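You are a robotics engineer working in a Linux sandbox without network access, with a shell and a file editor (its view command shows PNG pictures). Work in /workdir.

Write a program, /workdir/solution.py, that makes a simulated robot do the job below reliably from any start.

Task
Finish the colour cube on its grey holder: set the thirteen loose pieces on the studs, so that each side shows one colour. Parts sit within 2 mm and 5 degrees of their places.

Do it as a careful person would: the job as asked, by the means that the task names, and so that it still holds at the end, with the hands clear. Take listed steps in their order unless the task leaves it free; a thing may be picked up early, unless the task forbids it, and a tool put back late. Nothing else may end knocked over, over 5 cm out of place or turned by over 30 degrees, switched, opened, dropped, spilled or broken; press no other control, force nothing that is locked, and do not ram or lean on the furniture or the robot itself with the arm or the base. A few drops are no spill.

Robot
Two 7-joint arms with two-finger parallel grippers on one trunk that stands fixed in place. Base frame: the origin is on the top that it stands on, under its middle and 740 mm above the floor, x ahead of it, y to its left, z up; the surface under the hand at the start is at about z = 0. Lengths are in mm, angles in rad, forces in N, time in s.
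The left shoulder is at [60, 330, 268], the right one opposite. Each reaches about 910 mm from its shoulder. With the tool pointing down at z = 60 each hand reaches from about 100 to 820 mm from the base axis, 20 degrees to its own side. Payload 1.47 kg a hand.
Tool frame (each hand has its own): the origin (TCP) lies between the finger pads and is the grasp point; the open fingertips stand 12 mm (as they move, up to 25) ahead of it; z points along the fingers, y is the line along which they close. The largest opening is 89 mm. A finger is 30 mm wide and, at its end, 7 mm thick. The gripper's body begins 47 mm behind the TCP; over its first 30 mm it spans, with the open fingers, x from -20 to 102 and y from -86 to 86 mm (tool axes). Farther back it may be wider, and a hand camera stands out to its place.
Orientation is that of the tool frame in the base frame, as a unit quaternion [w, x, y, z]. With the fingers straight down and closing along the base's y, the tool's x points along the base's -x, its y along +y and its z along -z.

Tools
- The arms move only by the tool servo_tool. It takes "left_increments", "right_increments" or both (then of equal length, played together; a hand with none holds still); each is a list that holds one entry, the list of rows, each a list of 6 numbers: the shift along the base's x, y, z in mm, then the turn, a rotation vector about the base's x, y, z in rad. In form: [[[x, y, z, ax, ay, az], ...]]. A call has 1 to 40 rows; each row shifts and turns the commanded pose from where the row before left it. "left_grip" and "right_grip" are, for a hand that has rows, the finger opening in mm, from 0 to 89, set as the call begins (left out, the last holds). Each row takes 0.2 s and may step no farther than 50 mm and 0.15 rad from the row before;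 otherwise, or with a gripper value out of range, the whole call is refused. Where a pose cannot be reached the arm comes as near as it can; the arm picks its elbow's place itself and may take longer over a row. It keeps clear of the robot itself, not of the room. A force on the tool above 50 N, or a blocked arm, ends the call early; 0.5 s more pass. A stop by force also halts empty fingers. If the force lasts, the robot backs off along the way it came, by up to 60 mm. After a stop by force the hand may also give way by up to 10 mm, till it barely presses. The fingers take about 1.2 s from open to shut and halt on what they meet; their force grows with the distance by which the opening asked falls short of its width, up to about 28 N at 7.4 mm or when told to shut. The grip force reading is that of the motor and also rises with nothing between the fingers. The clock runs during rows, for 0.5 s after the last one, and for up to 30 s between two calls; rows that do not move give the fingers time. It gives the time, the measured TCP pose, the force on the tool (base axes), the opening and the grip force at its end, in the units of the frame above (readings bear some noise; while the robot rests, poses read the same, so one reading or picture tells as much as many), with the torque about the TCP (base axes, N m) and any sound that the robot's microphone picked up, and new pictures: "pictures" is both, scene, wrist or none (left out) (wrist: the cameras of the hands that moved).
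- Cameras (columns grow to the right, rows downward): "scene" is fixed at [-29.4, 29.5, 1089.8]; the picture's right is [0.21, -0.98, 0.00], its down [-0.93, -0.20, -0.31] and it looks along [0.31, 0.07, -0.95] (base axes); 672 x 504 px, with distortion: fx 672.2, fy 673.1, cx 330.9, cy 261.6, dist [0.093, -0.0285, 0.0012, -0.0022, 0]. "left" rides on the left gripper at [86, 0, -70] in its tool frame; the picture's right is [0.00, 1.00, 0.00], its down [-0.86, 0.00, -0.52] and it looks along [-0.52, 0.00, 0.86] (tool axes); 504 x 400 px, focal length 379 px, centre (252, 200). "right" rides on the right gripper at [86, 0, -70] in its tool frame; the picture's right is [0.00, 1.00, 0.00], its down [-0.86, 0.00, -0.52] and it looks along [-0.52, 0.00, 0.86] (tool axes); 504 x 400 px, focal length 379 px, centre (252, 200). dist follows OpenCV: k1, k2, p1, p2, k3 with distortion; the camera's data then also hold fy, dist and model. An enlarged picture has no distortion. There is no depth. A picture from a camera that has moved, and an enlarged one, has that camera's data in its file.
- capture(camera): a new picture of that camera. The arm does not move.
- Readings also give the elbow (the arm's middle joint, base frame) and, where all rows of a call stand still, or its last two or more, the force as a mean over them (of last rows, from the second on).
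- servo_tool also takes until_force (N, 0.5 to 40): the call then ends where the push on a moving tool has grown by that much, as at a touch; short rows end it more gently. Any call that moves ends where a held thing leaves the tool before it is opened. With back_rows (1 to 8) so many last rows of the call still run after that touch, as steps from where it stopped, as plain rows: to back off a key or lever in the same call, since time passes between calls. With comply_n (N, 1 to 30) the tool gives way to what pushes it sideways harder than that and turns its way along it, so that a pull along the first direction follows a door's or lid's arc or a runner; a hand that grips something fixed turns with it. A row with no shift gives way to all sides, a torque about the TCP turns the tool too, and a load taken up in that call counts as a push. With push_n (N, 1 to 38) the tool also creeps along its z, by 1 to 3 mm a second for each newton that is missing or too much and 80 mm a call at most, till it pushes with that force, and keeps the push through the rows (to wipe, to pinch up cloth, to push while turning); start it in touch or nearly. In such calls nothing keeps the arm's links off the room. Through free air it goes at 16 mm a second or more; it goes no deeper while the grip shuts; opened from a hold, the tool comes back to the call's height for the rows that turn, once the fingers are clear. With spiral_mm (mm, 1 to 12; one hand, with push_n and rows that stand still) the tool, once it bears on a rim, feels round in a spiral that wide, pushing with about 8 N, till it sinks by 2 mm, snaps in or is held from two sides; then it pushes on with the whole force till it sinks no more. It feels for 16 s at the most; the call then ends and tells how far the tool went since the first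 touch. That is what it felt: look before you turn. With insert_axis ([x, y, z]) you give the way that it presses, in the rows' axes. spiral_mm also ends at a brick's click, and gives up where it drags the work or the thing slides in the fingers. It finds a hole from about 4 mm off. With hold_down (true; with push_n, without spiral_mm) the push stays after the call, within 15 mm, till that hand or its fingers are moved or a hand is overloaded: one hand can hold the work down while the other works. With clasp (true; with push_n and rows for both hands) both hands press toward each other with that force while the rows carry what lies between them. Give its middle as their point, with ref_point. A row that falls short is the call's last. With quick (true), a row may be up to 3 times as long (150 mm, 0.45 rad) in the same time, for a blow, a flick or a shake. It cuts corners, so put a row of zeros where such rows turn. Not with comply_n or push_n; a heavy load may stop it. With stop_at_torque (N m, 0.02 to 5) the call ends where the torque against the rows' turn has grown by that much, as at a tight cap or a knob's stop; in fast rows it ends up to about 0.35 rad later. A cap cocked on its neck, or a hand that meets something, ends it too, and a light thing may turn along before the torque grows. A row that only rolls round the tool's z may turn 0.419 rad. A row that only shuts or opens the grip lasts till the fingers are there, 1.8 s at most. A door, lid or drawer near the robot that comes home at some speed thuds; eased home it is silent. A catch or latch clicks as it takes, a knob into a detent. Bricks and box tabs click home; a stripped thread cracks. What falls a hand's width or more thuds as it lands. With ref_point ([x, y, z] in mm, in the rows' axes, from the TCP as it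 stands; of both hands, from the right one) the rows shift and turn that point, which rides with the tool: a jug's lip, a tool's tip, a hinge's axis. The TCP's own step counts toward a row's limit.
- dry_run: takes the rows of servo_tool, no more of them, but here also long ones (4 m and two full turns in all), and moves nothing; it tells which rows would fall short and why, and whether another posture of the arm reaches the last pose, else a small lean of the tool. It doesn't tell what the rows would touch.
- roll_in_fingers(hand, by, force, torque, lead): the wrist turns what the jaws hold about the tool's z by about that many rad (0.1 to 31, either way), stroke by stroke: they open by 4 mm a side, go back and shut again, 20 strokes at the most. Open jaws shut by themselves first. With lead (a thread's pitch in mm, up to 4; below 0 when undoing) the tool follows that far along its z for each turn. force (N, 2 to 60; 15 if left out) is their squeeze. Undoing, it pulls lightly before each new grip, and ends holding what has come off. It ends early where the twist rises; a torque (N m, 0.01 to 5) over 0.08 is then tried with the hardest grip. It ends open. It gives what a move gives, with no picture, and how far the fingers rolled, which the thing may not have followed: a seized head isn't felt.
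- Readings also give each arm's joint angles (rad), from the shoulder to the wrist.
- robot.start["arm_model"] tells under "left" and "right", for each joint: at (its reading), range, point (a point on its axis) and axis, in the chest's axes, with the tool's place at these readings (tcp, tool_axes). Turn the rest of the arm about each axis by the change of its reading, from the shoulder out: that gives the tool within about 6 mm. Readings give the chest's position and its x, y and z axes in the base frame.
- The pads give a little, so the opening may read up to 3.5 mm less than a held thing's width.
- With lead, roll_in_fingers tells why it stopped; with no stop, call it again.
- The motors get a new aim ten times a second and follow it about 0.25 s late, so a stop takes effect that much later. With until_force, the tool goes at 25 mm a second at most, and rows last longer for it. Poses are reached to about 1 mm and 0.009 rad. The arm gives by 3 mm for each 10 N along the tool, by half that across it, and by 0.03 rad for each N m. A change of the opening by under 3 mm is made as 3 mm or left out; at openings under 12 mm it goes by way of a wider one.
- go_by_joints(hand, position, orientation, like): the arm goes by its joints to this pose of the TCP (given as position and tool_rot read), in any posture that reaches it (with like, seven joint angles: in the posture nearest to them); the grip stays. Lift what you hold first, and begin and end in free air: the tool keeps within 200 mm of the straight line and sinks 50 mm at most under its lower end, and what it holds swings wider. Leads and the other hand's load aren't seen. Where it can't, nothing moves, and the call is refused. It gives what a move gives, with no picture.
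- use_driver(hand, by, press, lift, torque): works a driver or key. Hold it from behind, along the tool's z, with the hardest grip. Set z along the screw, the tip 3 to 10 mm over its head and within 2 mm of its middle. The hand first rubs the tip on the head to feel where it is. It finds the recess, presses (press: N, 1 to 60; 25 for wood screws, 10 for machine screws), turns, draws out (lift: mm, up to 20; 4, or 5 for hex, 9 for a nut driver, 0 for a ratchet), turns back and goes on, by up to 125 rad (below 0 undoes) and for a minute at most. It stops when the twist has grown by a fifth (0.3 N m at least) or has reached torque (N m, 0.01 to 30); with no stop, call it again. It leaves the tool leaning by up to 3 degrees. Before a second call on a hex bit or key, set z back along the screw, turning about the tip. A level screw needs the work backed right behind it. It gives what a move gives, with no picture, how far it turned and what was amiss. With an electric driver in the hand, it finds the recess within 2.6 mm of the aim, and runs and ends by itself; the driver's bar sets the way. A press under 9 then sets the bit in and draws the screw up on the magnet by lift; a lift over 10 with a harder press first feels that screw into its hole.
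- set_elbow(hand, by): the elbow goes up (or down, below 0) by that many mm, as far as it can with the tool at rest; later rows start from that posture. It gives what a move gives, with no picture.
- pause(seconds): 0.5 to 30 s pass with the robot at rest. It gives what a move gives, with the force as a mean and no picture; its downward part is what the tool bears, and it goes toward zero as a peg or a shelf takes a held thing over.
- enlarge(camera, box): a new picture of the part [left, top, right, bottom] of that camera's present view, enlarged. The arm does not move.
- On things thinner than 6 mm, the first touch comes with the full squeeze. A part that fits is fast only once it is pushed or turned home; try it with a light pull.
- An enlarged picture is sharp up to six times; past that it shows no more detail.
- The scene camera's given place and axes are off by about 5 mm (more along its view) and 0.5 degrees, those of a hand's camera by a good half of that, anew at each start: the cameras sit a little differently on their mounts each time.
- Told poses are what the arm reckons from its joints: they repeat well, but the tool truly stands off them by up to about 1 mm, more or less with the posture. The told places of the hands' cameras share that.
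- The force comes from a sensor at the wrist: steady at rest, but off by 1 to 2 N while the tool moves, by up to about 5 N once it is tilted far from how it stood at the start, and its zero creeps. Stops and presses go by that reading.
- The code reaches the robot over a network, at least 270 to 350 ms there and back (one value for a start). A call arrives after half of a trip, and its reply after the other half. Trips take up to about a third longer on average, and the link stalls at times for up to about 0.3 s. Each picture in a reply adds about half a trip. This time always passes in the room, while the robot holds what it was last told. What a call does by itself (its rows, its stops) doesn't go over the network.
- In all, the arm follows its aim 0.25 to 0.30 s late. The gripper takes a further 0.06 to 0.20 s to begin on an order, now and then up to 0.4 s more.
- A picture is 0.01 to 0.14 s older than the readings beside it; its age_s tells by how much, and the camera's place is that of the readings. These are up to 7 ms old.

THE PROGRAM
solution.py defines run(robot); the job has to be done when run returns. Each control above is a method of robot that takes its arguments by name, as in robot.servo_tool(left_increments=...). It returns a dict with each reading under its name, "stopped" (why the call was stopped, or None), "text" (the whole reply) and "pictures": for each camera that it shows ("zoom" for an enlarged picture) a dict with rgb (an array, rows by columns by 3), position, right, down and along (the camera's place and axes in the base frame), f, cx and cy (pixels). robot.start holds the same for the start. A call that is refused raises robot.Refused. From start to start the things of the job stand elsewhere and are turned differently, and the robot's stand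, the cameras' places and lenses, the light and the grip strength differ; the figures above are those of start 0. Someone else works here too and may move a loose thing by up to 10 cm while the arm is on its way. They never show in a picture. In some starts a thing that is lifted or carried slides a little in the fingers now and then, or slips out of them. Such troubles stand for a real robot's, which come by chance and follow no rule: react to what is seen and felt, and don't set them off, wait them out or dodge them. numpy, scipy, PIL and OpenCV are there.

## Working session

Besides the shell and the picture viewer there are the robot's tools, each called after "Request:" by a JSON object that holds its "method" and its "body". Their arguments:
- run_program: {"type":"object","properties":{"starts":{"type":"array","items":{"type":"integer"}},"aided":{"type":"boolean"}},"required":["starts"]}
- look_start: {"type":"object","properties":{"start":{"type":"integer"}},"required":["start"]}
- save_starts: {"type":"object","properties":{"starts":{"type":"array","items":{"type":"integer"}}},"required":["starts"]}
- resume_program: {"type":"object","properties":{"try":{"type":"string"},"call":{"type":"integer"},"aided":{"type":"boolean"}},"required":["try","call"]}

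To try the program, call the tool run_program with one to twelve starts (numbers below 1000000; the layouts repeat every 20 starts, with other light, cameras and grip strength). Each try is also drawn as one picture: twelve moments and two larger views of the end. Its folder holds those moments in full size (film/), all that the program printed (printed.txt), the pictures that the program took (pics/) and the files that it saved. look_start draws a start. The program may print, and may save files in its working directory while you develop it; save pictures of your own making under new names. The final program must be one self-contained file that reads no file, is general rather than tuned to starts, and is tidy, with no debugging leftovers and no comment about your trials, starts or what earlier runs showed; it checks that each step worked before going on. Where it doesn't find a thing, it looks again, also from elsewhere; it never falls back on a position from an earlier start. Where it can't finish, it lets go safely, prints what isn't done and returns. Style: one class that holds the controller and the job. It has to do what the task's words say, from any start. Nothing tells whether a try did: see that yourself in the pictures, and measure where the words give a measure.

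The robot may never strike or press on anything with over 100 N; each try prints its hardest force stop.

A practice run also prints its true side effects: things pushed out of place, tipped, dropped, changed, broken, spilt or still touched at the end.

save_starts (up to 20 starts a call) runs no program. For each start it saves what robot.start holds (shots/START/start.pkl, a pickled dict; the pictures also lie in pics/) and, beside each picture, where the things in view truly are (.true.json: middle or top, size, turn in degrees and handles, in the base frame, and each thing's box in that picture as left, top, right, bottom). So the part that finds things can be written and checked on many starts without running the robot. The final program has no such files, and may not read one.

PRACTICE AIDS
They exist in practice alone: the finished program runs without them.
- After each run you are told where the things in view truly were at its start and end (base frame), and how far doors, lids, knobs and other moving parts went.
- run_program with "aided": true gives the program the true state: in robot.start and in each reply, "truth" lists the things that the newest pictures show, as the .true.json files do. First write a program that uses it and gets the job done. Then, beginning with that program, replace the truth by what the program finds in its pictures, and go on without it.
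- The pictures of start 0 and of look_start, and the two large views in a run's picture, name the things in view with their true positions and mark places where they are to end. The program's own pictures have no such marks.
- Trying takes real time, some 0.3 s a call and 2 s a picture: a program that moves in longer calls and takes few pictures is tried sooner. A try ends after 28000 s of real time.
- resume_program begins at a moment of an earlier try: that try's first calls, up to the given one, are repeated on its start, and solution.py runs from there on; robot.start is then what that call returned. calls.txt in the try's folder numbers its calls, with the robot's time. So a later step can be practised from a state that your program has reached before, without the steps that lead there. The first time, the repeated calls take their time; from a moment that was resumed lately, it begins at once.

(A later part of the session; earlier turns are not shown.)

```bash
cd /workdir && ls && ls dev runs && cat dev/mk.sh && cat dev/tail.py && sed -n 1,420p dev/core.py
```

```text
dev
pics
runs
shots
solution.py
start0
view
dev:
base.py
cal.pkl
col.pkl
core.py
fits.py
geo.pkl
geo.py
geo2.py
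lay.py
mk.sh
multi.py
sheet.py
show.py
t_col.py
t_cube.py
t_geo3.py
t_piece.py
t_start.py
tail.py
vis.py

runs:
002_start0
003_start0
004_start0
005_start9
006_start9
007_start13
007_start17
007_start2
007_start6
008_start0
008_start2
009_start1
010_start0
010_start1
010_start3
010_start4
010_start5
010_start7
010_start8
010_start9
#!/bin/sh
cd /workdir
if [ "$1" = final ]; then cp dev/core.py solution.py; else cat dev/core.py dev/tail.py > solution.py; fi
python3 -c "import ast,sys; ast.parse(open('solution.py').read())" && wc -l solution.py


# ---- development harness
import sys, pickle, time, traceback
np.set_printoptions(precision=1, suppress=True, linewidth=250)
_L = SimpleNamespace(me=None, lines=[], fits=[], views=[], n=0, truth=None, t=0.0, short=[])
def _say(*a, loud=False):
    line = f"[{_L.n} {_L.t:.0f}] " + " ".join(str(np.round(x, 2)) if isinstance(x, (float, np.floating)) else str(x) for x in a)
    _L.lines.append(line)
    if loud: _L.short.append(line)
def _stack(): 
    f, out = sys._getframe(2), []
    while f and len(out) < 12:
        if not f.f_code.co_name.startswith(("_", "<")): out.append(f.f_code.co_name)
        f = f.f_back
    return out
class _Robot:
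    def __init__(s, r): s.r = r; s.start = r.start; s.Refused = r.Refused
    def __getattr__(s, name):
        def _call(**k):
            _L.n += 1
            try: out = getattr(s.r, name)(**k)
            except s.r.Refused as e: _say("REFUSED", name, _stack()[:3], str(e)[:150]); raise
            _L.t = out.get("t", _L.t)
            if out.get("truth") is not None and out.get("pictures"): _L.truth = out["truth"]
            if name == "dry_run":
                if "fall short" in out["text"]: _say("dry", _stack()[1:4], out["text"][:200])
            elif name in ("servo_tool", "go_by_joints"):
                h = k.get("hand") or ("left" if "left_increments" in k else "right")
                extra = [x[:160] for x in out["text"].split("\n") if not x.startswith(("left", "right", "chest", "t:", "stopped", "truth"))]
                _say("  ", "/".join(_stack()[:3]), h, out[h + "_position"], "o", out[h + "_opening"], "F", out[h + "_force"], "J3", out[h + "_joint angles"][2], "J7", out[h + "_joint angles"][6], (out["stopped"] or "")[:200], extra or "")
                if out["stopped"] and "until_force" not in k: _say("STOP", _stack()[:3], out[h + "_position"], out["stopped"][:70], loud=True)
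            return out
        return _call
_refine = refine
def refine(view, model, origin, axes, freedom, frame=np.eye(3)):
    out = _refine(view, model, origin, axes, freedom, frame)
    who = [w for w in _stack() if w != "fit_loose_piece"][0]
    if who != "observe":
        edges = model(*out[1:]); _L.fits.append((who, _L.n, out[0], view.index, project(view, edges[:, 0])))
    if who not in ("observe", "examine"): _say("   fit", who, "q", out[0], out[1], "d", (out[1] - origin) @ frame, np.degrees(turn_between(axes, out[2]) @ frame))
    return out
def _wrap(name, show):
    f = getattr(CubeBuilder, name)
    def _g(self, *a, **k):
        t = time.process_time(); out = f(self, *a, **k); show(self, out, *a, **k); return out
    setattr(CubeBuilder, name, _g)
def _pic(s, v, hand, *a):
    v.index = len(_L.views)
    _L.views.append(dict(png=cv2.imencode(".png", v.rgb.astype(np.uint8))[1], eye=v.eye, axes=v.axes, f=v.f, centre=v.centre, size=v.size, hand=hand, tool=s.tool(hand), opening=s.opening(hand), who=_stack()[:3], n=_L.n, args=a, truth=_L.truth, cube=s.cube.get(hand), built=list(s.built), locals={k: x for k, x in sys._getframe(2).f_locals.items() if k in ("cell", "face", "hold")}))
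_wrap("picture", _pic)
def _near(p):
    T = [t for t in _L.truth or [] if "piece" in t["name"]]
    if not T: return ""
    t = min(T, key=lambda t: np.linalg.norm(t["centre"] - p)); return f'{t["name"][:4]} {np.array(t["centre"]) - p} yaw {t["yaw"]} tilt {t["tilt"]}'
def _labels(s, p):
    out = [""] * 5
    for f, c, q in p.colours: out[f] += "BKPTU."[colour_costs(c, s.palette()).argmin()]
    return ",".join(out)
_wrap("examine", lambda s, p, hand, c: _say("  examine", c, "NONE q" if p is None else f"{p.centre} {_labels(s, p)}", _L.fits[-1][2], _near(c if p is None else p.centre)))
_wrap("observe", lambda s, o, hand: _say("observed", len(s.pieces), "known", sum(p.cell is not None for p in s.pieces), "of", len(s.wanted()), "chance", s.chance.sum()))
_wrap("calibrate", lambda s, o, hand, *a: _say("cal", hand, s.cube[hand][0], np.degrees(heading(s.cube[hand][1][:, 0])), s.lens[hand].eye, loud=False))
_wrap("look_in_hand", lambda s, o, hand, cell, face, hold: _say("inhand", cell, face, None if o is None else (o[0] - hold, round(float(np.degrees(o[1])), 1)), _L.fits[-1][2], _near(s.tool(hand)[0]), loud=o is None or np.linalg.norm(o[0] - hold) > 2.5 or abs(o[1]) > 0.06))
_wrap("pick", lambda s, o, piece, way: _say("pick", way.key, way.pose[:3], o, loud=not o or way.leans is not None))
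_wrap("place", lambda s, o, cell, way: _say("place", cell, o, loud=not o))
_wrap("check", lambda s, o, hand, cell: _say("check", cell, o, _near(cell_centre(*s.cube[hand], cell)), loud=not o))
for _name in ("set_down", "shift", "rescue", "nudge", "lose"):
    if hasattr(CubeBuilder, _name): _wrap(_name, lambda s, o, *a, _name=_name: _say(_name, s.tool(s.active)[0], o, loud=True))
def run(robot):
    t = time.time(); me = _L.me = CubeBuilder(_Robot(robot))
    try: me.build()
    except Exception as e: _say("EXC", traceback.format_exc() if not isinstance(e, RuntimeError) else e, loud=True)
    try:
        for h in HANDS: me.park(h)
    except Exception as e: _say("EXC2", e)
    _say("palette", np.round(me.palette() * 100).tolist())
    _say("END open", me.wanted(), "pics", len(_L.views), "real", round(time.time() - t), loud=True)
    open("trace.txt", "w").write("\n".join(_L.lines) + "\n"); pickle.dump((_L.views, _L.fits), open("views.pkl", "wb"))
    print("\n".join(_L.short[-9:]))
"""Finishes the colour cube: finds the loose pieces, reads their stickers and sets each on its stud.

Lengths are in mm and angles in rad. A tool pose is [x, y, z, yaw, lean]: without lean the fingers
point straight down, and a positive lean raises the side on which the camera rides.
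A box is (centre, axes, half sizes). A cell is a place in the cube, as (x, y, layer).
"""
import itertools
from collections import Counter
from types import SimpleNamespace

import cv2
import numpy as np
from scipy.optimize import least_squares, linear_sum_assignment
from scipy.spatial.transform import Rotation

HANDS = ("left", "right")
UP = np.array([0.0, 0.0, 1.0])
FACES = np.array([[1, 0, 0], [0, 1, 0], [-1, 0, 0], [0, -1, 0], [0, 0, 1], [0, 0, -1]], float)
TOP, BLANK = 4, 5
QUARTER = np.pi / 2
EDGES = [(a, b, np.cross(a, b)) for a, b in itertools.combinations(FACES, 2) if a @ b == 0]
CUBE_TURNS = Rotation.create_group("O").as_matrix().round()

# The kit.
HALF = np.array([12.2, 12.2, 12.5])
PITCH, DECK, STUD, HOLDER = 25.0, 18.0, 8.0, 54.0
BEVEL, STICKER, STICKER_CORNER = 1.3, 10.3, 4.0
GIVEN = [(x, y, layer) for layer in (0, 1) for x in (-1, 0, 1) for y in (-1, 0, 1) if not (layer and x and y)]
ORDER = [(1, 1, 1), (1, -1, 1), (-1, -1, 1), (-1, 1, 1), (0, 0, 2), (1, 0, 2), (-1, 0, 2), (0, 1, 2), (0, -1, 2),
         (1, 1, 2), (1, -1, 2), (-1, -1, 2), (-1, 1, 2)]

# The hand and its moves.
TIP = 25.0
GRIP_DEPTH = 7.5
WIDE, READY, LET_GO, SQUEEZE = 89, 35, 27.5, 10
TRAVEL_HEIGHT, SURVEY_HEIGHT = 145.0, 280.0
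MAX_TWIST = 2.8
# Leans at taking and at setting down; where they differ, the piece is rolled onto its next face.
LEANS = [(0, 0), (-0.35, -0.35), (0.35, 0.35), (0.7, 0.7), (-0.35, 0.87), (0, 1.08), (0.87, -0.35), (0.72, -0.35)]

# Pictures. A contrast weighs the red, green and blue by which the inner side of an edge exceeds the outer.
BODY_CONTRAST = np.array([-0.9, 0.0, 1.6])
BRIGHTER = np.array([0.2, 0.5, 0.3])
ANY_CONTRAST = np.zeros(3)
MAP_STEP = 4.0
MAP = np.stack(np.meshgrid(np.arange(-40, 800, MAP_STEP), np.arange(-800, 800, MAP_STEP), [0.0],
                           indexing="ij"), -1)[:, :, 0]
COARSE = np.s_[3::6, 3::6]


def turn(x=0.0, y=0.0, z=0.0):
    return Rotation.from_rotvec([x, y, z]).as_matrix()


def turn_between(first, second):
    return Rotation.from_matrix(second @ first.T).as_rotvec()


def wrap(angle):
    return (angle + np.pi) % (2 * np.pi) - np.pi


def heading(vector):
    return np.arctan2(vector[1], vector[0])


def unit(vector):
    return vector / np.linalg.norm(vector, axis=-1, keepdims=True)


def apart(first, second):
    """Horizontal distance."""
    return np.linalg.norm(np.asarray(first)[..., :2] - np.asarray(second)[..., :2], axis=-1)


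def grid(radius, step, axes=np.eye(3)[:2]):
    ticks = np.arange(-int(radius / step), int(radius / step) + 1) * step
    return np.array(list(itertools.product(ticks, repeat=len(axes)))) @ axes


def tool_axes(pose):
    return turn(z=pose[3]) @ turn(y=pose[4]) @ np.diag([-1.0, 1.0, -1.0])


def at_height(pose, height):
    return np.array([pose[0], pose[1], height, pose[3], pose[4]])


def shifted(pose, offset):
    return pose + np.r_[offset, 0, 0]


def nearest_cube_turn(axes):
    return CUBE_TURNS[np.argmax((CUBE_TURNS * axes).sum((1, 2)))]


def cell_centre(origin, axes, cell):
    return origin + axes @ (np.array(cell) * PITCH + (DECK + HALF[2]) * UP)


def stickers_of(cell):
    """The faces of a cell that lie on a coloured side of the cube."""
    return [face for face in range(5) if FACES[face] @ cell == (2 if face == TOP else 1)]


def hand_boxes(position, axes, opening):
    """The fingers, their linkage, the camera bracket and the wrist."""
    tip = np.interp(opening, [0, 20, 40, 60, 89], [24.6, 25.4, 24.4, 21.3, 12.4])
    parts = [([0, side * (opening / 2 + thick), tip - back - 40], [wide, thick, 40])
             for side in (-1, 1) for wide, thick, back in ((15, 4, 0), (16, 8, 15), (20, 21, 35))]
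    parts += [([52, 0, -72], [52, 25, 25]), ([0, 0, -140], [45, 45, 63])]
    return [(position + axes @ centre, axes, np.array(half, float)) for centre, half in parts]


def box_points(boxes):
    lattice = grid(1, 0.25, np.eye(3))
    shell = lattice[np.abs(lattice).max(1) == 1]
    return np.concatenate([centre + (shell * half) @ axes.T for centre, axes, half in boxes])


def box_distance(points, boxes):
    gaps = [np.abs((points - centre) @ axes) - half for centre, axes, half in boxes]
    return np.min([np.linalg.norm(np.maximum(gap, 0), axis=-1) + np.minimum(gap.max(-1), 0) for gap in gaps], 0)


def blocked(eye, points, boxes, length=1.0):
    """Whether the rays to the points meet a box within `length` times their own length."""
    hit = np.zeros(len(points), bool)
    for centre, axes, half in boxes:
        start, step = (eye - centre) @ axes, (points - eye) @ axes + 1e-9
        a, b = (-half - start) / step, (half - start) / step
        near, far = np.minimum(a, b).max(1), np.maximum(a, b).min(1)
        hit |= (near < far) & (near < length) & (far > 0)
    return hit


def project(view, points):
    local = (points - view.eye) @ view.axes
    return view.f * local[..., :2] / np.maximum(local[..., 2:], 1.0) + view.centre


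def pixels_per_mm(view, point):
    return view.f / max((point - view.eye) @ view.axes[:, 2], 1.0)


def visible(view, points, screens=(), margin=3):
    pixels = project(view, points)
    seen = ((pixels >= margin) & (pixels <= view.size - 1 - margin)).all(-1)
    seen[seen] = ~blocked(view.eye, points[seen], screens)
    return seen


def sample(image, pixels):
    flat = pixels.reshape(-1, 2).astype(np.float32)
    padded = np.resize(flat, (len(flat) // 1024 + 1, 1024, 2))
    values = cv2.remap(image, padded, None, cv2.INTER_LINEAR, borderMode=cv2.BORDER_REPLICATE)
    return values.reshape(-1, *image.shape[2:])[:len(flat)].reshape(*pixels.shape[:-1], *image.shape[2:])


def shade(rgb):
    """Logarithmic brightness, blue against red, and green against both."""
    red, green, blue = np.moveaxis(np.log(rgb + 5), -1, 0)
    return np.stack([(red + green + blue) / 3, blue - red, 1.5 * green - 0.75 * (red + blue)], -1)


def off_table(view):
    """0 where the picture shows bare wood, 1 where it shows anything else."""
    tints = shade(view.smooth)[..., 1:]
    wood = tints[(tints[..., 0] < -0.3) & (np.abs(tints[..., 1]) < 0.25)]
    if len(wood) < 100:
        return np.ones(tints.shape[:2], np.float32)
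    return np.clip(np.linalg.norm(tints - np.median(wood, 0), axis=-1) / 0.2 - 1, 0, 1).astype(np.float32)


def ring_mean(values, seen, inner, outer):
    """Mean of the seen values in a ring round each map point, and the share of the ring that was seen."""
    radius = np.linalg.norm(grid(outer, MAP_STEP), axis=1)
    kernel = ((radius >= inner) & (radius <= outer)).reshape(round(len(radius) ** 0.5), -1).astype(np.float32)
    weight = cv2.filter2D(seen.astype(np.float32), -1, kernel, borderType=cv2.BORDER_CONSTANT)
    total = cv2.filter2D(values * seen, -1, kernel, borderType=cv2.BORDER_CONSTANT)
    return total / np.maximum(weight, 0.5), weight / kernel.sum()


def islands(view, screens, height, radius, ring):
    """Middles of the patches of about this radius that are not wood but have wood round them, clearest first."""
    points = MAP + height * UP
    seen = visible(view, points, screens)
    thing = sample(off_table(view), project(view, points))
    core, core_seen = ring_mean(thing, seen, 0, radius)
    around, around_seen = ring_mean(thing, seen, *ring)
    score = (core - around) * (core > 0.5) * (core_seen > 0.95) * (around_seen > 0.4)
    peaks = (score > 0.3) & (score == cv2.dilate(score, np.ones((9, 9))))
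    found = []
    for point in points[peaks][np.argsort(-score[peaks])]:
        if all(apart(point, other) > 1.3 * radius for other in found):
            found.append(point)
    return found


def edge_rows(*columns):
    """Edge samples; each has a point, a tangent, an outward direction and a contrast."""
    return np.stack(np.broadcast_arrays(*columns), 1)


def placed(edges, origin, axes):
    edges = np.concatenate([np.zeros((0, 4, 3)), *edges])
    edges[:, :3] = edges[:, :3] @ axes.T
    edges[:, 0] += origin
    return edges


def face_axes(normal):
    across = np.roll(normal, 1)
    return across, np.cross(normal, across)


def body_edges(eye, centre, axes, contrast=BODY_CONTRAST, half=HALF, creases=False):
    """The outline of a bevelled block as seen from `eye`; with creases, also the near edges of its top."""
    edges = []
    for a, b, along in EDGES:
        core = (a + b) * (half - BEVEL)
        sight = (eye - centre) @ axes - core
        line = core + np.linspace(-1, 1, 9)[:, None] * along * (half - 3)
        if (sight @ a) * (sight @ b) < 0:
            out = unit(np.cross(along, sight))
            out *= np.sign(out @ (a + b))
            edges.append(edge_rows(line + BEVEL * out, along, out, contrast))
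        elif creases and sight @ a > 0 and b[2] > 0:
            edges.append(edge_rows(line + BEVEL * unit(a + b), along, a, BRIGHTER))
    return placed(edges, centre, axes)


def sticker_edges(eye, centre, axes, faces):
    """The outlines of those stickers of a piece that face `eye`."""
    edges = []
    straight = STICKER - STICKER_CORNER
    for normal in FACES[list(faces)]:
        middle = normal * (HALF + 0.1)
        if unit((eye - centre) @ axes - middle) @ normal > 0.25:
            u, v = face_axes(normal)
            for out, along in ((u, v), (v, -u), (-u, -v), (-v, u)):
                line = middle + STICKER * out + np.linspace(-straight, straight, 6)[:, None] * along
                corner = middle + straight * (out + along) + STICKER_CORNER * unit(out + along)
                edges += [edge_rows(line, along, out, -BRIGHTER),
                          edge_rows(corner[None], unit(along - out), unit(out + along), -BRIGHTER)]
    return placed(edges, centre, axes)


def clear_edges(view, edges, screens):
    """The edges that are in the picture and neither behind one of the screens nor in front of it."""
    outline = edges[:, 3, 2] >= 0
    backed = outline & blocked(view.eye, edges[:, 0] + edges[:, 2], screens, 9)
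    return edges[visible(view, edges[:, 0], screens) & ~backed]


def cube_edges(view, cells, screens, origin, axes):
    boxes = {cell: (cell_centre(origin, axes, cell), axes, HALF + 0.4) for cell in cells}
    parts = []
    for cell, (centre, _, _) in boxes.items():
        edges = np.concatenate([body_edges(view.eye, centre, axes),
                                sticker_edges(view.eye, centre, axes, stickers_of(cell))])
        parts.append(clear_edges(view, edges, screens + [box for other, box in boxes.items() if other != cell]))
    return np.concatenate(parts)


def edge_pixels(view, edges):
    """Where the edges lie in the picture, and their directions there: along and outward."""
    pixels = project(view, edges[:, 0])
    along = unit(project(view, edges[:, 0] + 0.1 * edges[:, 1]) - pixels)
    normal = along[:, ::-1] * [1, -1]
    outward = project(view, edges[:, 0] + 0.1 * edges[:, 2]) - pixels
    return pixels, along, normal * np.sign((normal * outward).sum(1))[:, None]


def edge_strength(step, contrast):
    return np.where(contrast.any(-1), (step * contrast).sum(-1), 0.6 * np.linalg.norm(step, axis=-1))


def search(view, model, origin, attitudes, shifts, blur):
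    """The score, place and attitude of the best match of a model's edges among the given guesses."""
    span = max(0.8, blur * pixels_per_mm(view, origin))
    image = cv2.GaussianBlur(view.rgb, (0, 0), 0.7 * span)
    best = (0.0, origin, attitudes[0])
    for axes in attitudes:
        edges = model(origin, axes)
        if len(edges) < 12:
            continue
        normal = edge_pixels(view, edges)[2] * span
        pixels = project(view, edges[:, 0] + shifts[:, None])
        inner, outer = sample(image, pixels - normal), sample(image, pixels + normal)
        score = np.tanh(4 * edge_strength(inner - outer, edges[:, 3]) / ((inner + outer).mean(-1) + 30)).mean(1)
        if score.max() > best[0]:
            best = (score.max(), origin + shifts[score.argmax()], axes)
    return best


def find_edges(view, edges, span):
    """Looks `span` mm to either side of each edge sample; gives the pixels found, their normals and which are good."""
    pixels, along, normal = edge_pixels(view, edges)
    scale = pixels_per_mm(view, edges[:, 0].mean(0))
    count = int(np.ceil(max(1.5, span * scale) * 2)) + 2
    offsets = np.arange(-count, count + 1) / 2
    line = pixels[:, None] + offsets[:, None] * normal[:, None]
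    profile = np.mean([sample(view.smooth, line + k * scale * along[:, None]) for k in (-0.6, 0, 0.6)], 0)
    slope = edge_strength(profile[:, :-2] - profile[:, 2:], edges[:, None, 3])
    peak = (slope * np.exp(-0.5 * (offsets[1:-1] / offsets[-1]) ** 2))[:, 1:-1].argmax(1) + 1
    before, top, after = (slope[np.arange(len(edges)), peak + k] for k in (-1, 0, 1))
    shift = np.clip(0.5 * (before - after) / np.minimum(before - 2 * top + after, -1e-6), -1, 1)
    good = (top > 1.0 + 0.025 * profile.mean((1, 2))) & (top >= np.maximum(before, after) - 0.1)
    return pixels + (offsets[peak + 1] + shift / 2)[:, None] * normal, normal, good


def tempered(errors):
    """Errors for a least-squares fit in which the large ones count for little."""
    return np.sign(errors) * np.sqrt(np.log1p(errors ** 2))


def refine(view, model, origin, axes, freedom, frame=np.eye(3)):
    """Fits a model to the picture's edges, free to shift and turn about as far as `freedom` in the axes of `frame`.

    Gives the share of the model's edges that the picture bears out, and the place and attitude.
    """
    def pose(x):
        return origin + frame @ (x * freedom)[:3], turn(*frame @ (x * freedom)[3:]) @ axes

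    def errors(x, local, found, normal):
        place, attitude = pose(x)
        return ((project(view, local @ attitude.T + place) - found) * normal).sum(1)

    def misfit(x, tolerance, *matches):
        return np.r_[tempered(errors(x, *matches) / tolerance), x]

    x, support = np.zeros(6), 0.0
    scale = pixels_per_mm(view, origin)
    for span in (2.0, 1.2, 0.8):
        place, attitude = pose(x)
        edges = model(place, attitude)
        if len(edges) < 12:
            return 0.0, place, attitude
        found, normal, good = find_edges(view, edges, span)
        matches = (edges[good, 0] - place) @ attitude, found[good], normal[good]
        x = least_squares(misfit, x, max_nfev=20, args=(max(0.4, 0.2 * span * scale), *matches)).x
        support = np.sum(np.abs(errors(x, *matches)) < max(0.7, 0.45 * scale)) / len(edges)
    return (support, *pose(x))


def fit_loose_piece(view, centre, screens):
    """Score, support, middle and axes of a piece that lies flat near `centre`."""
    def outline(place, axes):
        return clear_edges(view, body_edges(view.eye, place, axes), screens)

    def marks(place, axes):
        return clear_edges(view, np.concatenate([body_edges(view.eye, place, axes, creases=True),
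                                                 sticker_edges(view.eye, place, axes, [TOP])]), screens)

    yaws = [turn(z=yaw) for yaw in np.linspace(0, QUARTER, 12, endpoint=False)]
    score, centre, axes = search(view, marks, centre, yaws, grid(12, 1.0), 0.7)
    return (score, *refine(view, outline, centre, axes, np.array([5, 5, 0.3, 0.003, 0.003, 0.3])))


def face_quality(view, centre, axes):
    """How well each of a piece's five upper faces shows in a view, from 0 to 1."""
    return np.clip((unit(view.eye - centre) @ axes @ FACES[:5].T - 0.28) / 0.2, 0, 1)


def face_colour(view, centre, axes, face, screens):
    """The shade of a face's sticker area against that of its white rim; None where it is hidden."""
    def square(half):
        ticks = np.linspace(-6, 6, 5)[:, None]
        u, v = face_axes(FACES[face])
        local = np.concatenate([half * out + ticks * along for out, along in ((u, v), (-u, v), (v, u), (-v, u))])
        points = centre + (FACES[face] * HALF + local) @ axes.T
        return sample(view.smooth, project(view, points[visible(view, points, screens)]))

    sticker, rim = square(7.5), square(11.2)
    if min(len(sticker), len(rim)) < 10:
        return None
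    return shade(np.median(sticker, 0)) - shade(np.median(rim, 0))


def colour_costs(colour, palette):
    """How badly a colour matches each of the palette's, which glare or blur may have paled."""
    strength = np.clip(palette @ colour / np.maximum((palette ** 2).sum(1), 1e-6), 0.5, 1.3)
    return np.minimum(((colour - strength[:, None] * palette) ** 2).sum(1) / (2 * 0.1 ** 2), 10.0)


def sticker_layouts(cell):
    """Each way in which the piece for a cell can lie: its attitude, and the colour on each upper face."""
    layouts = {}
    for attitude in CUBE_TURNS:
        faces = (FACES[:5] @ attitude @ FACES.T).argmax(1)
        layouts.setdefault(tuple(face if face in stickers_of(cell) else BLANK for face in faces), attitude)
    return np.array(list(layouts.values())), np.array(list(layouts))


class CubeBuilder:
    """Drives both arms, keeps track of what their cameras have seen, and builds the cube."""

    def __init__(self, robot):
        self.robot = robot
        self.state = robot.start
        self.aim = {hand: self.tool(hand) for hand in HANDS}
        self.lens = {hand: self.nominal_lens(hand) for hand in HANDS}
        self.active = None
        self.cube = {}
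        self.built = list(GIVEN)
        self.pieces = []
        self.layouts = {cell: sticker_layouts(cell) for cell in ORDER}
        self.colours = [[] for _ in range(5)]
        self.bare = np.zeros(MAP.shape[:2], bool)
        self.chance = np.zeros(MAP[COARSE].shape[:2])
        self.viewpoints = []
        self.tipped_cost = 8.0
        self.tried = Counter()

    # Arms

    def tool(self, hand):
        """The measured place and axes of a hand's tool."""
        w, x, y, z = self.state[f"{hand}_tool_rot"]
```

```bash
cd /workdir && sed -n 420,760p dev/core.py
```

```text
        w, x, y, z = self.state[f"{hand}_tool_rot"]
        return np.array(self.state[f"{hand}_position"], float), Rotation.from_quat([x, y, z, w]).as_matrix()

    def pose(self, hand):
        """The pose last commanded."""
        position, axes = self.aim[hand]
        yaw = heading(axes[:, 1]) - QUARTER
        return np.r_[position, yaw, np.arcsin(np.clip(axes[2, 0], -1, 1))]

    def opening(self, hand):
        return self.state[f"{hand}_opening"]

    def shoulder(self, hand):
        return np.array(self.robot.start["arm_model"][hand]["point"][0], float)

    def wrist_offset(self, hand, pose):
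        return pose[:3] - 150 * tool_axes(pose)[:, 2] - self.shoulder(hand)

    def twist(self, hand, pose):
        """The turn of the wrist; 0 with the camera on the far side from the shoulder."""
        return wrap(pose[3] - heading(self.wrist_offset(hand, pose)) - np.pi)

    def with_twist(self, hand, pose, twist):
        return np.r_[pose[:3], heading(self.wrist_offset(hand, pose)) + np.pi + twist, pose[4]]

    def strain(self, hand, pose):
        """How awkward a pose is for an arm: 0 where it is easy, over 1 where it is hardly possible."""
        reach = np.linalg.norm(self.wrist_offset(hand, pose)[:2])
        return max(0.0, (280 - reach) / 110, (reach - 520) / 200, (abs(self.twist(hand, pose)) - MAX_TWIST) / 0.6 + 1)

    def rows(self, hand, path, step, swing):
        """Increments through the poses of a path, turning the way that keeps the wrist off its stop."""
        position, axes = self.aim[hand]
        path = [self.with_twist(hand, pose, self.twist(hand, pose)) for pose in [self.pose(hand), *path]]
        rows = []
        for start, end in zip(path, path[1:]):
            change = end - start
            count = int(max(np.linalg.norm(change[:3]) / step, np.abs(change[3:]).sum() / swing)) + 1
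            for pose in np.linspace(start, end, count + 1)[1:]:
                rows.append([*(pose[:3] - position).tolist(), *turn_between(axes, tool_axes(pose)).tolist()])
                position, axes = pose[:3], tool_axes(pose)
        return rows

    def reachable(self, hand, path):
        reply = self.robot.dry_run(**{f"{hand}_increments": [self.rows(hand, path, 150, 0.8)]})
        return "fall short" not in reply["text"]

    def move(self, hand, path, grip=None, step=35, force=None):
        """Follows a path, with `force` only until a touch. Tells whether it came to the end."""
        rows = self.rows(hand, path, step, 0.14)
        options = {f"{hand}_grip": grip, "until_force": force}
        options = {name: value for name, value in options.items() if value is not None}
        for first in range(0, len(rows), 40):
            self.state = self.robot.servo_tool(**{f"{hand}_increments": [rows[first:first + 40]]}, **options)
            if self.state["stopped"]:
                break
        return self.arrived(hand, path[-1])

    def arrived(self, hand, goal):
        there = not self.state["stopped"] and np.linalg.norm(self.tool(hand)[0] - goal[:3]) < 4
        self.aim[hand] = (goal[:3].copy(), tool_axes(goal)) if there else self.tool(hand)
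        return there

    def grip(self, hand, opening):
        self.state = self.robot.servo_tool(**{f"{hand}_increments": [[[0] * 6] * 4], f"{hand}_grip": opening})

    def posture(self, hand, pose):
        """Joint angles that reach a pose with the elbow above the line from shoulder to wrist."""
        model = self.robot.start["arm_model"][hand]
        side = -np.sign(self.shoulder(hand)[1])

        def misfit(angles):
            position, axes = np.array(model["tcp"], float), np.array(model["tool_axes"]).T
            for point, axis, change in zip(model["point"][::-1], model["axis"][::-1], (angles - model["at"])[::-1]):
                joint = turn(*unit(np.array(axis)) * change)
                position, axes = point + joint @ (position - point), joint @ axes
            position = position + self.robot.start["chest position"]
            return np.r_[position - pose[:3], 200 * turn_between(axes, tool_axes(pose)), 50 * angles[2]]

        guess = [side * heading(self.wrist_offset(hand, pose)), 0, 0, 2, 0, 1, -side * self.twist(hand, pose)]
        return least_squares(misfit, guess).x

    def swing(self, hand, goal):
        """Goes by the joints to a pose high above the table, and into the usual posture."""
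        if self.pose(hand)[2] < 200:
            self.move(hand, [at_height(self.pose(hand), 210)])
        x, y, z, w = Rotation.from_matrix(tool_axes(goal)).as_quat().tolist()
        try:
            self.state = self.robot.go_by_joints(hand=hand, position=goal[:3].tolist(), orientation=[w, x, y, z],
                                                 like=self.posture(hand, goal).tolist())
        except self.robot.Refused:
            return False
        return self.arrived(hand, goal)

    def travel(self, hand, goal, grip=None, then=()):
        """Goes to a pose over everything on the table, provided that the poses `then` can be reached from it."""
        self.use(hand)
        here = self.pose(hand)
        above = at_height(goal, max(goal[2], TRAVEL_HEIGHT))
        path = [at_height(here, max(here[2], TRAVEL_HEIGHT)), above, goal]
        elbow = self.state[f"{hand}_elbow"] - self.shoulder(hand)
        elbow_astray = abs(elbow @ unit(np.cross(UP, self.wrist_offset(hand, here)))) > 100
        if elbow_astray or not self.reachable(hand, [*path, *then]):
            path = [above, goal]
            if not (self.swing(hand, at_height(goal, 220)) and self.reachable(hand, [*path, *then])):
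                return False
        return self.move(hand, path, grip)

    def park(self, hand):
        rest = np.r_[self.shoulder(hand)[:2] + [280, 0], 360, np.pi, 0]
        if not (self.swing(hand, rest) or self.move(hand, [at_height(self.pose(hand), rest[2]), rest])):
            raise RuntimeError(f"the {hand} arm does not reach its rest")

    def use(self, hand):
        """Gives one arm the room to work."""
        if self.active not in (None, hand):
            self.park(self.active)
        self.active = hand

    # Cameras

    def nominal_lens(self, hand):
        picture = self.robot.start["pictures"][hand]
        position, axes = self.tool(hand)
        return SimpleNamespace(eye=(picture["position"] - position) @ axes,
                               axes=axes.T @ np.array([picture["right"], picture["down"], picture["along"]]).T,
                               f=picture["f"], centre=np.array([picture["cx"], picture["cy"]]) - 0.5,
                               size=np.array(picture["rgb"].shape[1::-1]))

    def camera(self, hand, position, axes):
        """A hand's camera for a given place and axes of its tool."""
        lens = self.lens[hand]
        return SimpleNamespace(eye=position + axes @ lens.eye, axes=axes @ lens.axes,
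                               f=lens.f, centre=lens.centre, size=lens.size)

    def picture(self, hand, point=None, extent=0.0):
        """A new view; with a point, enlarged to `extent` mm round it."""
        view = self.camera(hand, *self.tool(hand))
        if point is None:
            picture = self.robot.capture(camera=hand)["pictures"][hand]
        else:
            size = view.size * np.clip(extent * pixels_per_mm(view, point) / view.size[1], 1 / 6, 0.9)
            corner = np.clip(project(view, point) - size / 2, 0, view.size - size)
            picture = self.robot.enlarge(camera=hand, box=np.r_[corner, corner + size].astype(int).tolist())
            picture = picture["pictures"]["zoom"]
        view.rgb = picture["rgb"].astype(np.float32)
        view.smooth = cv2.GaussianBlur(view.rgb, (0, 0), 0.8)
        view.f, view.centre = picture["f"], np.array([picture["cx"], picture["cy"]]) - 0.5
        view.size = np.array(view.rgb.shape[1::-1])
        return view

    def fingers(self, hand):
        return hand_boxes(*self.tool(hand), self.opening(hand))[:6]

    def cube_boxes(self, hand, without=None):
        origin, axes = self.cube[hand]
        boxes = [(cell_centre(origin, axes, cell), axes, HALF + 0.4) for cell in self.built if cell != without]
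        return boxes + [(origin, axes, np.array([HOLDER, HOLDER, DECK - 1]))]

    def palette(self):
        """The colours of the four sides, of the top, and of a blank face."""
        return np.array([np.median(seen, 0) if seen else np.zeros(3) for seen in self.colours + [[]]])

    # The cube

    def find_cube(self):
        """The rough place and axes of the holder."""
        for hand, x, y in (("right", 400, -30), ("left", 400, 150), ("right", 400, -200), ("right", 520, -30)):
            self.use(hand)
            if not self.swing(hand, np.array([x, y, 400, np.pi, 0])):
                continue
            view, screens = self.picture(hand), self.fingers(hand)

            def model(origin, axes):
                deck = body_edges(view.eye, origin + DECK / 2 * UP, axes, half=np.array([HOLDER, HOLDER, DECK / 2]))
                return np.concatenate([cube_edges(view, GIVEN, screens, origin, axes), deck, deck, deck])

            yaws = [turn(z=yaw) for yaw in np.radians(np.arange(-45, 45, 3))]
            matches = [search(view, model, point - DECK * UP, yaws, grid(24, 1.5), 0.9)
                       for point in islands(view, screens, DECK, 50, (85, 100))[:3]]
            if matches:
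                _, origin, axes = max(matches, key=lambda match: match[0])
                support, origin, axes = refine(view, model, origin, axes, np.array([5, 5, 0.1, 1e-3, 1e-3, 0.1]))
                if support > 0.35:
                    return origin, axes
        raise RuntimeError("the holder was not found")

    def calibrate(self, hand, origin, axes):
        """Looks at the cube from all sides, to learn both its place and how the camera sits on this hand."""
        self.cube[hand] = origin, axes
        centre = origin + 50 * UP
        poses = []
        for side, height, back in ((0, 135, 60), (1, 135, 60), (2, 135, 60), (3, 135, 60), (1, 260, 100), (3, 260, 100)):
            out = axes @ FACES[side]
            poses.append((side, np.r_[(origin + back * out)[:2], height, heading(-out), 0]))
        nominal, sightings = self.lens[hand], []
        for side, pose in sorted(poses, key=lambda item: (item[1][2], self.twist(hand, item[1]))):
            if not self.travel(hand, pose):
                continue
            view, screens = self.picture(hand, centre, 125), self.fingers(hand)

            def model(place, attitude):
                return cube_edges(view, GIVEN, screens, place, attitude)

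            _, place, attitude = search(view, model, self.cube[hand][0], [self.cube[hand][1]], grid(11, 1.0), 0.7)
            support, place, attitude = refine(view, model, place, attitude, np.array([4, 4, 4, 0.005, 0.005, 0.05]))
            if support < 0.4:
                continue
            edges = model(place, attitude)
            found, normal, good = find_edges(view, edges, 0.8)
            sightings.append((self.tool(hand), view, (edges[good, 0] - place) @ attitude, found[good], normal[good]))
            self.adjust(hand, nominal, origin, axes, sightings)
            for cell in GIVEN:
                if side in stickers_of(cell) and pose[2] < 200:
                    colour = face_colour(view, cell_centre(place, attitude, cell), attitude, side, screens)
                    self.colours[side] += [] if colour is None else [colour]
        if len(sightings) < 4:
            raise RuntimeError(f"the {hand} camera does not make out the cube")

    def adjust(self, hand, nominal, origin, axes, sightings):
        """Fits the camera's mount and the cube's place to all sightings; each may be off a little by itself."""
        def unpack(x):
            lens = SimpleNamespace(**{**vars(nominal), "eye": nominal.eye + 3 * x[:3],
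                                      "axes": turn(*0.006 * x[3:6]) @ nominal.axes})
            return lens, origin + [10 * x[6], 10 * x[7], 0], turn(z=0.05 * x[8]) @ axes

        def misfit(x):
            lens, place, attitude = unpack(x)
            errors = [x]
            for ((position, tool), view, local, found, normal), slack in zip(sightings, x[9:].reshape(-1, 3)):
                camera = SimpleNamespace(eye=position + tool @ lens.eye + 0.3 * slack, axes=tool @ lens.axes,
                                         f=view.f, centre=view.centre)
                error = ((project(camera, local @ attitude.T + place) - found) * normal).sum(1)
                errors.append(tempered(error / 0.7))
            return np.concatenate(errors)

        lens, place, attitude = unpack(least_squares(misfit, np.zeros(9 + 3 * len(sightings))).x)
        self.lens[hand], self.cube[hand] = lens, (place, attitude)

    # The loose pieces

    def wanted(self):
        return [cell for cell in ORDER if cell not in self.built]

    def forget(self, piece):
        self.pieces = [other for other in self.pieces if other is not piece]

    def expect_near(self, point, spread):
        """Notes that a piece is missing and probably lies about here."""
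        near = np.exp(-0.5 * (apart(MAP[COARSE], point) / spread) ** 2)
        wide = np.exp(-0.5 * (apart(MAP[COARSE], point) / 300) ** 2)
        self.chance += 0.8 * near / near.sum() + 0.2 * wide / wide.sum()

    def examine(self, hand, centre):
        """Takes a close look at the piece near `centre` and notes what it shows. Gives the piece, or None."""
        view, screens = self.picture(hand, centre, 66), self.fingers(hand) + self.cube_boxes(hand)
        score, support, centre, axes = fit_loose_piece(view, centre, screens)
        if score < 0.2 or support < 0.6:
            return None
        piece = min(self.pieces, key=lambda other: apart(other.centre, centre), default=None)
        if piece is not None and apart(piece.centre, centre) < 20:
            axes = axes @ nearest_cube_turn(axes.T @ piece.axes)
            if apart(piece.centre, centre) > 12 or np.linalg.norm(turn_between(piece.axes, axes)) > 0.2:
                self.forget(piece)
                piece = None
        else:
            piece = None
        if piece is None:
            piece = SimpleNamespace(colours=[], wish=np.ones(5), tipped_cost=self.tipped_cost, cell=None, attitude=None)
            self.pieces.append(piece)
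        piece.centre, piece.axes = centre, axes
        self.bare |= apart(MAP, centre) < 30
        for face, quality in enumerate(face_quality(view, centre, axes)):
            colour = face_colour(view, centre, axes, face, screens) if quality > 0.2 else None
            if colour is not None:
                piece.colours.append((face, colour, quality))
                if face == TOP and np.linalg.norm(colour) > 0.4 and len(self.colours[TOP]) < 9:
                    self.colours[TOP].append(colour)
        return piece

    def observe(self, hand):
        """Takes in the table from where the hand is: bare wood, pieces gone, new pieces and unread faces."""
        view, screens = self.picture(hand), self.fingers(hand) + self.cube_boxes(hand)
        thing = off_table(view)
        self.bare |= visible(view, MAP, screens) & (sample(thing, project(view, MAP)) < 0.2)
        self.chance[self.covered(view, screens)] *= 0.15
        for piece in self.pieces:
            points = piece.centre + grid(8, 4)
            if visible(view, points, screens).all() and sample(thing, project(view, points)).mean() < 0.15:
                self.forget(piece)
                self.expect_near(piece.centre, 100)
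            elif self.shows(view, piece.centre, screens):
                quality = face_quality(view, piece.centre, piece.axes)
                if piece.cell is None and quality @ piece.wish > 0.15:
                    self.examine(hand, piece.centre)
                piece.wish *= 1 - 0.8 * quality
        for point in islands(view, screens, HALF[2], 13, (24, 34)):
            known = any(apart(point, piece.centre) < 22 for piece in self.pieces)
            if not known and self.shows(view, point, screens):
                score, support, centre, _ = fit_loose_piece(view, point, screens)
                piece = self.examine(hand, centre) if score > 0.17 and support > 0.3 else None
                if piece is not None:
                    piece.wish *= 1 - 0.8 * face_quality(view, piece.centre, piece.axes)
        self.identify()

    @staticmethod
    def shows(view, centre, screens):
        """Whether a whole piece at `centre` is in plain view, and from steeply enough above."""
        inside = visible(view, centre + grid(9, 9, np.eye(3)), screens, 9 * pixels_per_mm(view, centre))
        return unit(view.eye - centre)[2] > 0.55 and inside.all()

    @staticmethod
    def covered(view, screens):
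        points = MAP[COARSE] + HALF[2] * UP
        return visible(view, points, screens, 30) & (unit(view.eye - points)[..., 2] > 0.6)

    def identify(self):
        """Matches the pieces to the open cells. A piece keeps cell None unless every other reading is clearly worse."""
        cells, palette = self.wanted(), self.palette()
        layout_costs = []
        for piece in self.pieces:
            piece.cell = piece.attitude = None
            costs, weights = np.zeros((5, 6)), np.zeros((5, 1))
            for face, colour, quality in piece.colours:
                costs[face] += quality * colour_costs(colour, palette)
                weights[face] += quality
            costs = (costs - costs.min(1, keepdims=True)) / np.maximum(weights, 1)
            layout_costs.append([costs[range(5), labels].sum(1) + piece.tipped_cost * (attitudes[:, 2, 2] < 1)
                                 for attitudes, labels in map(self.layouts.get, cells)])
        if not (self.pieces and cells):
            return
        table = np.array([[costs.min() for costs in row] for row in layout_costs])
        match = linear_sum_assignment(table)
        for row, column in zip(*match):
            costs = layout_costs[row][column]
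            without = table.copy()
            without[row, column] = np.sort(costs)[1]
            if costs.min() < 8 and without[linear_sum_assignment(without)].sum() - table[match].sum() > 5:
                piece = self.pieces[row]
                piece.cell, piece.attitude = cells[column], self.layouts[cells[column]][0][costs.argmin()]
```

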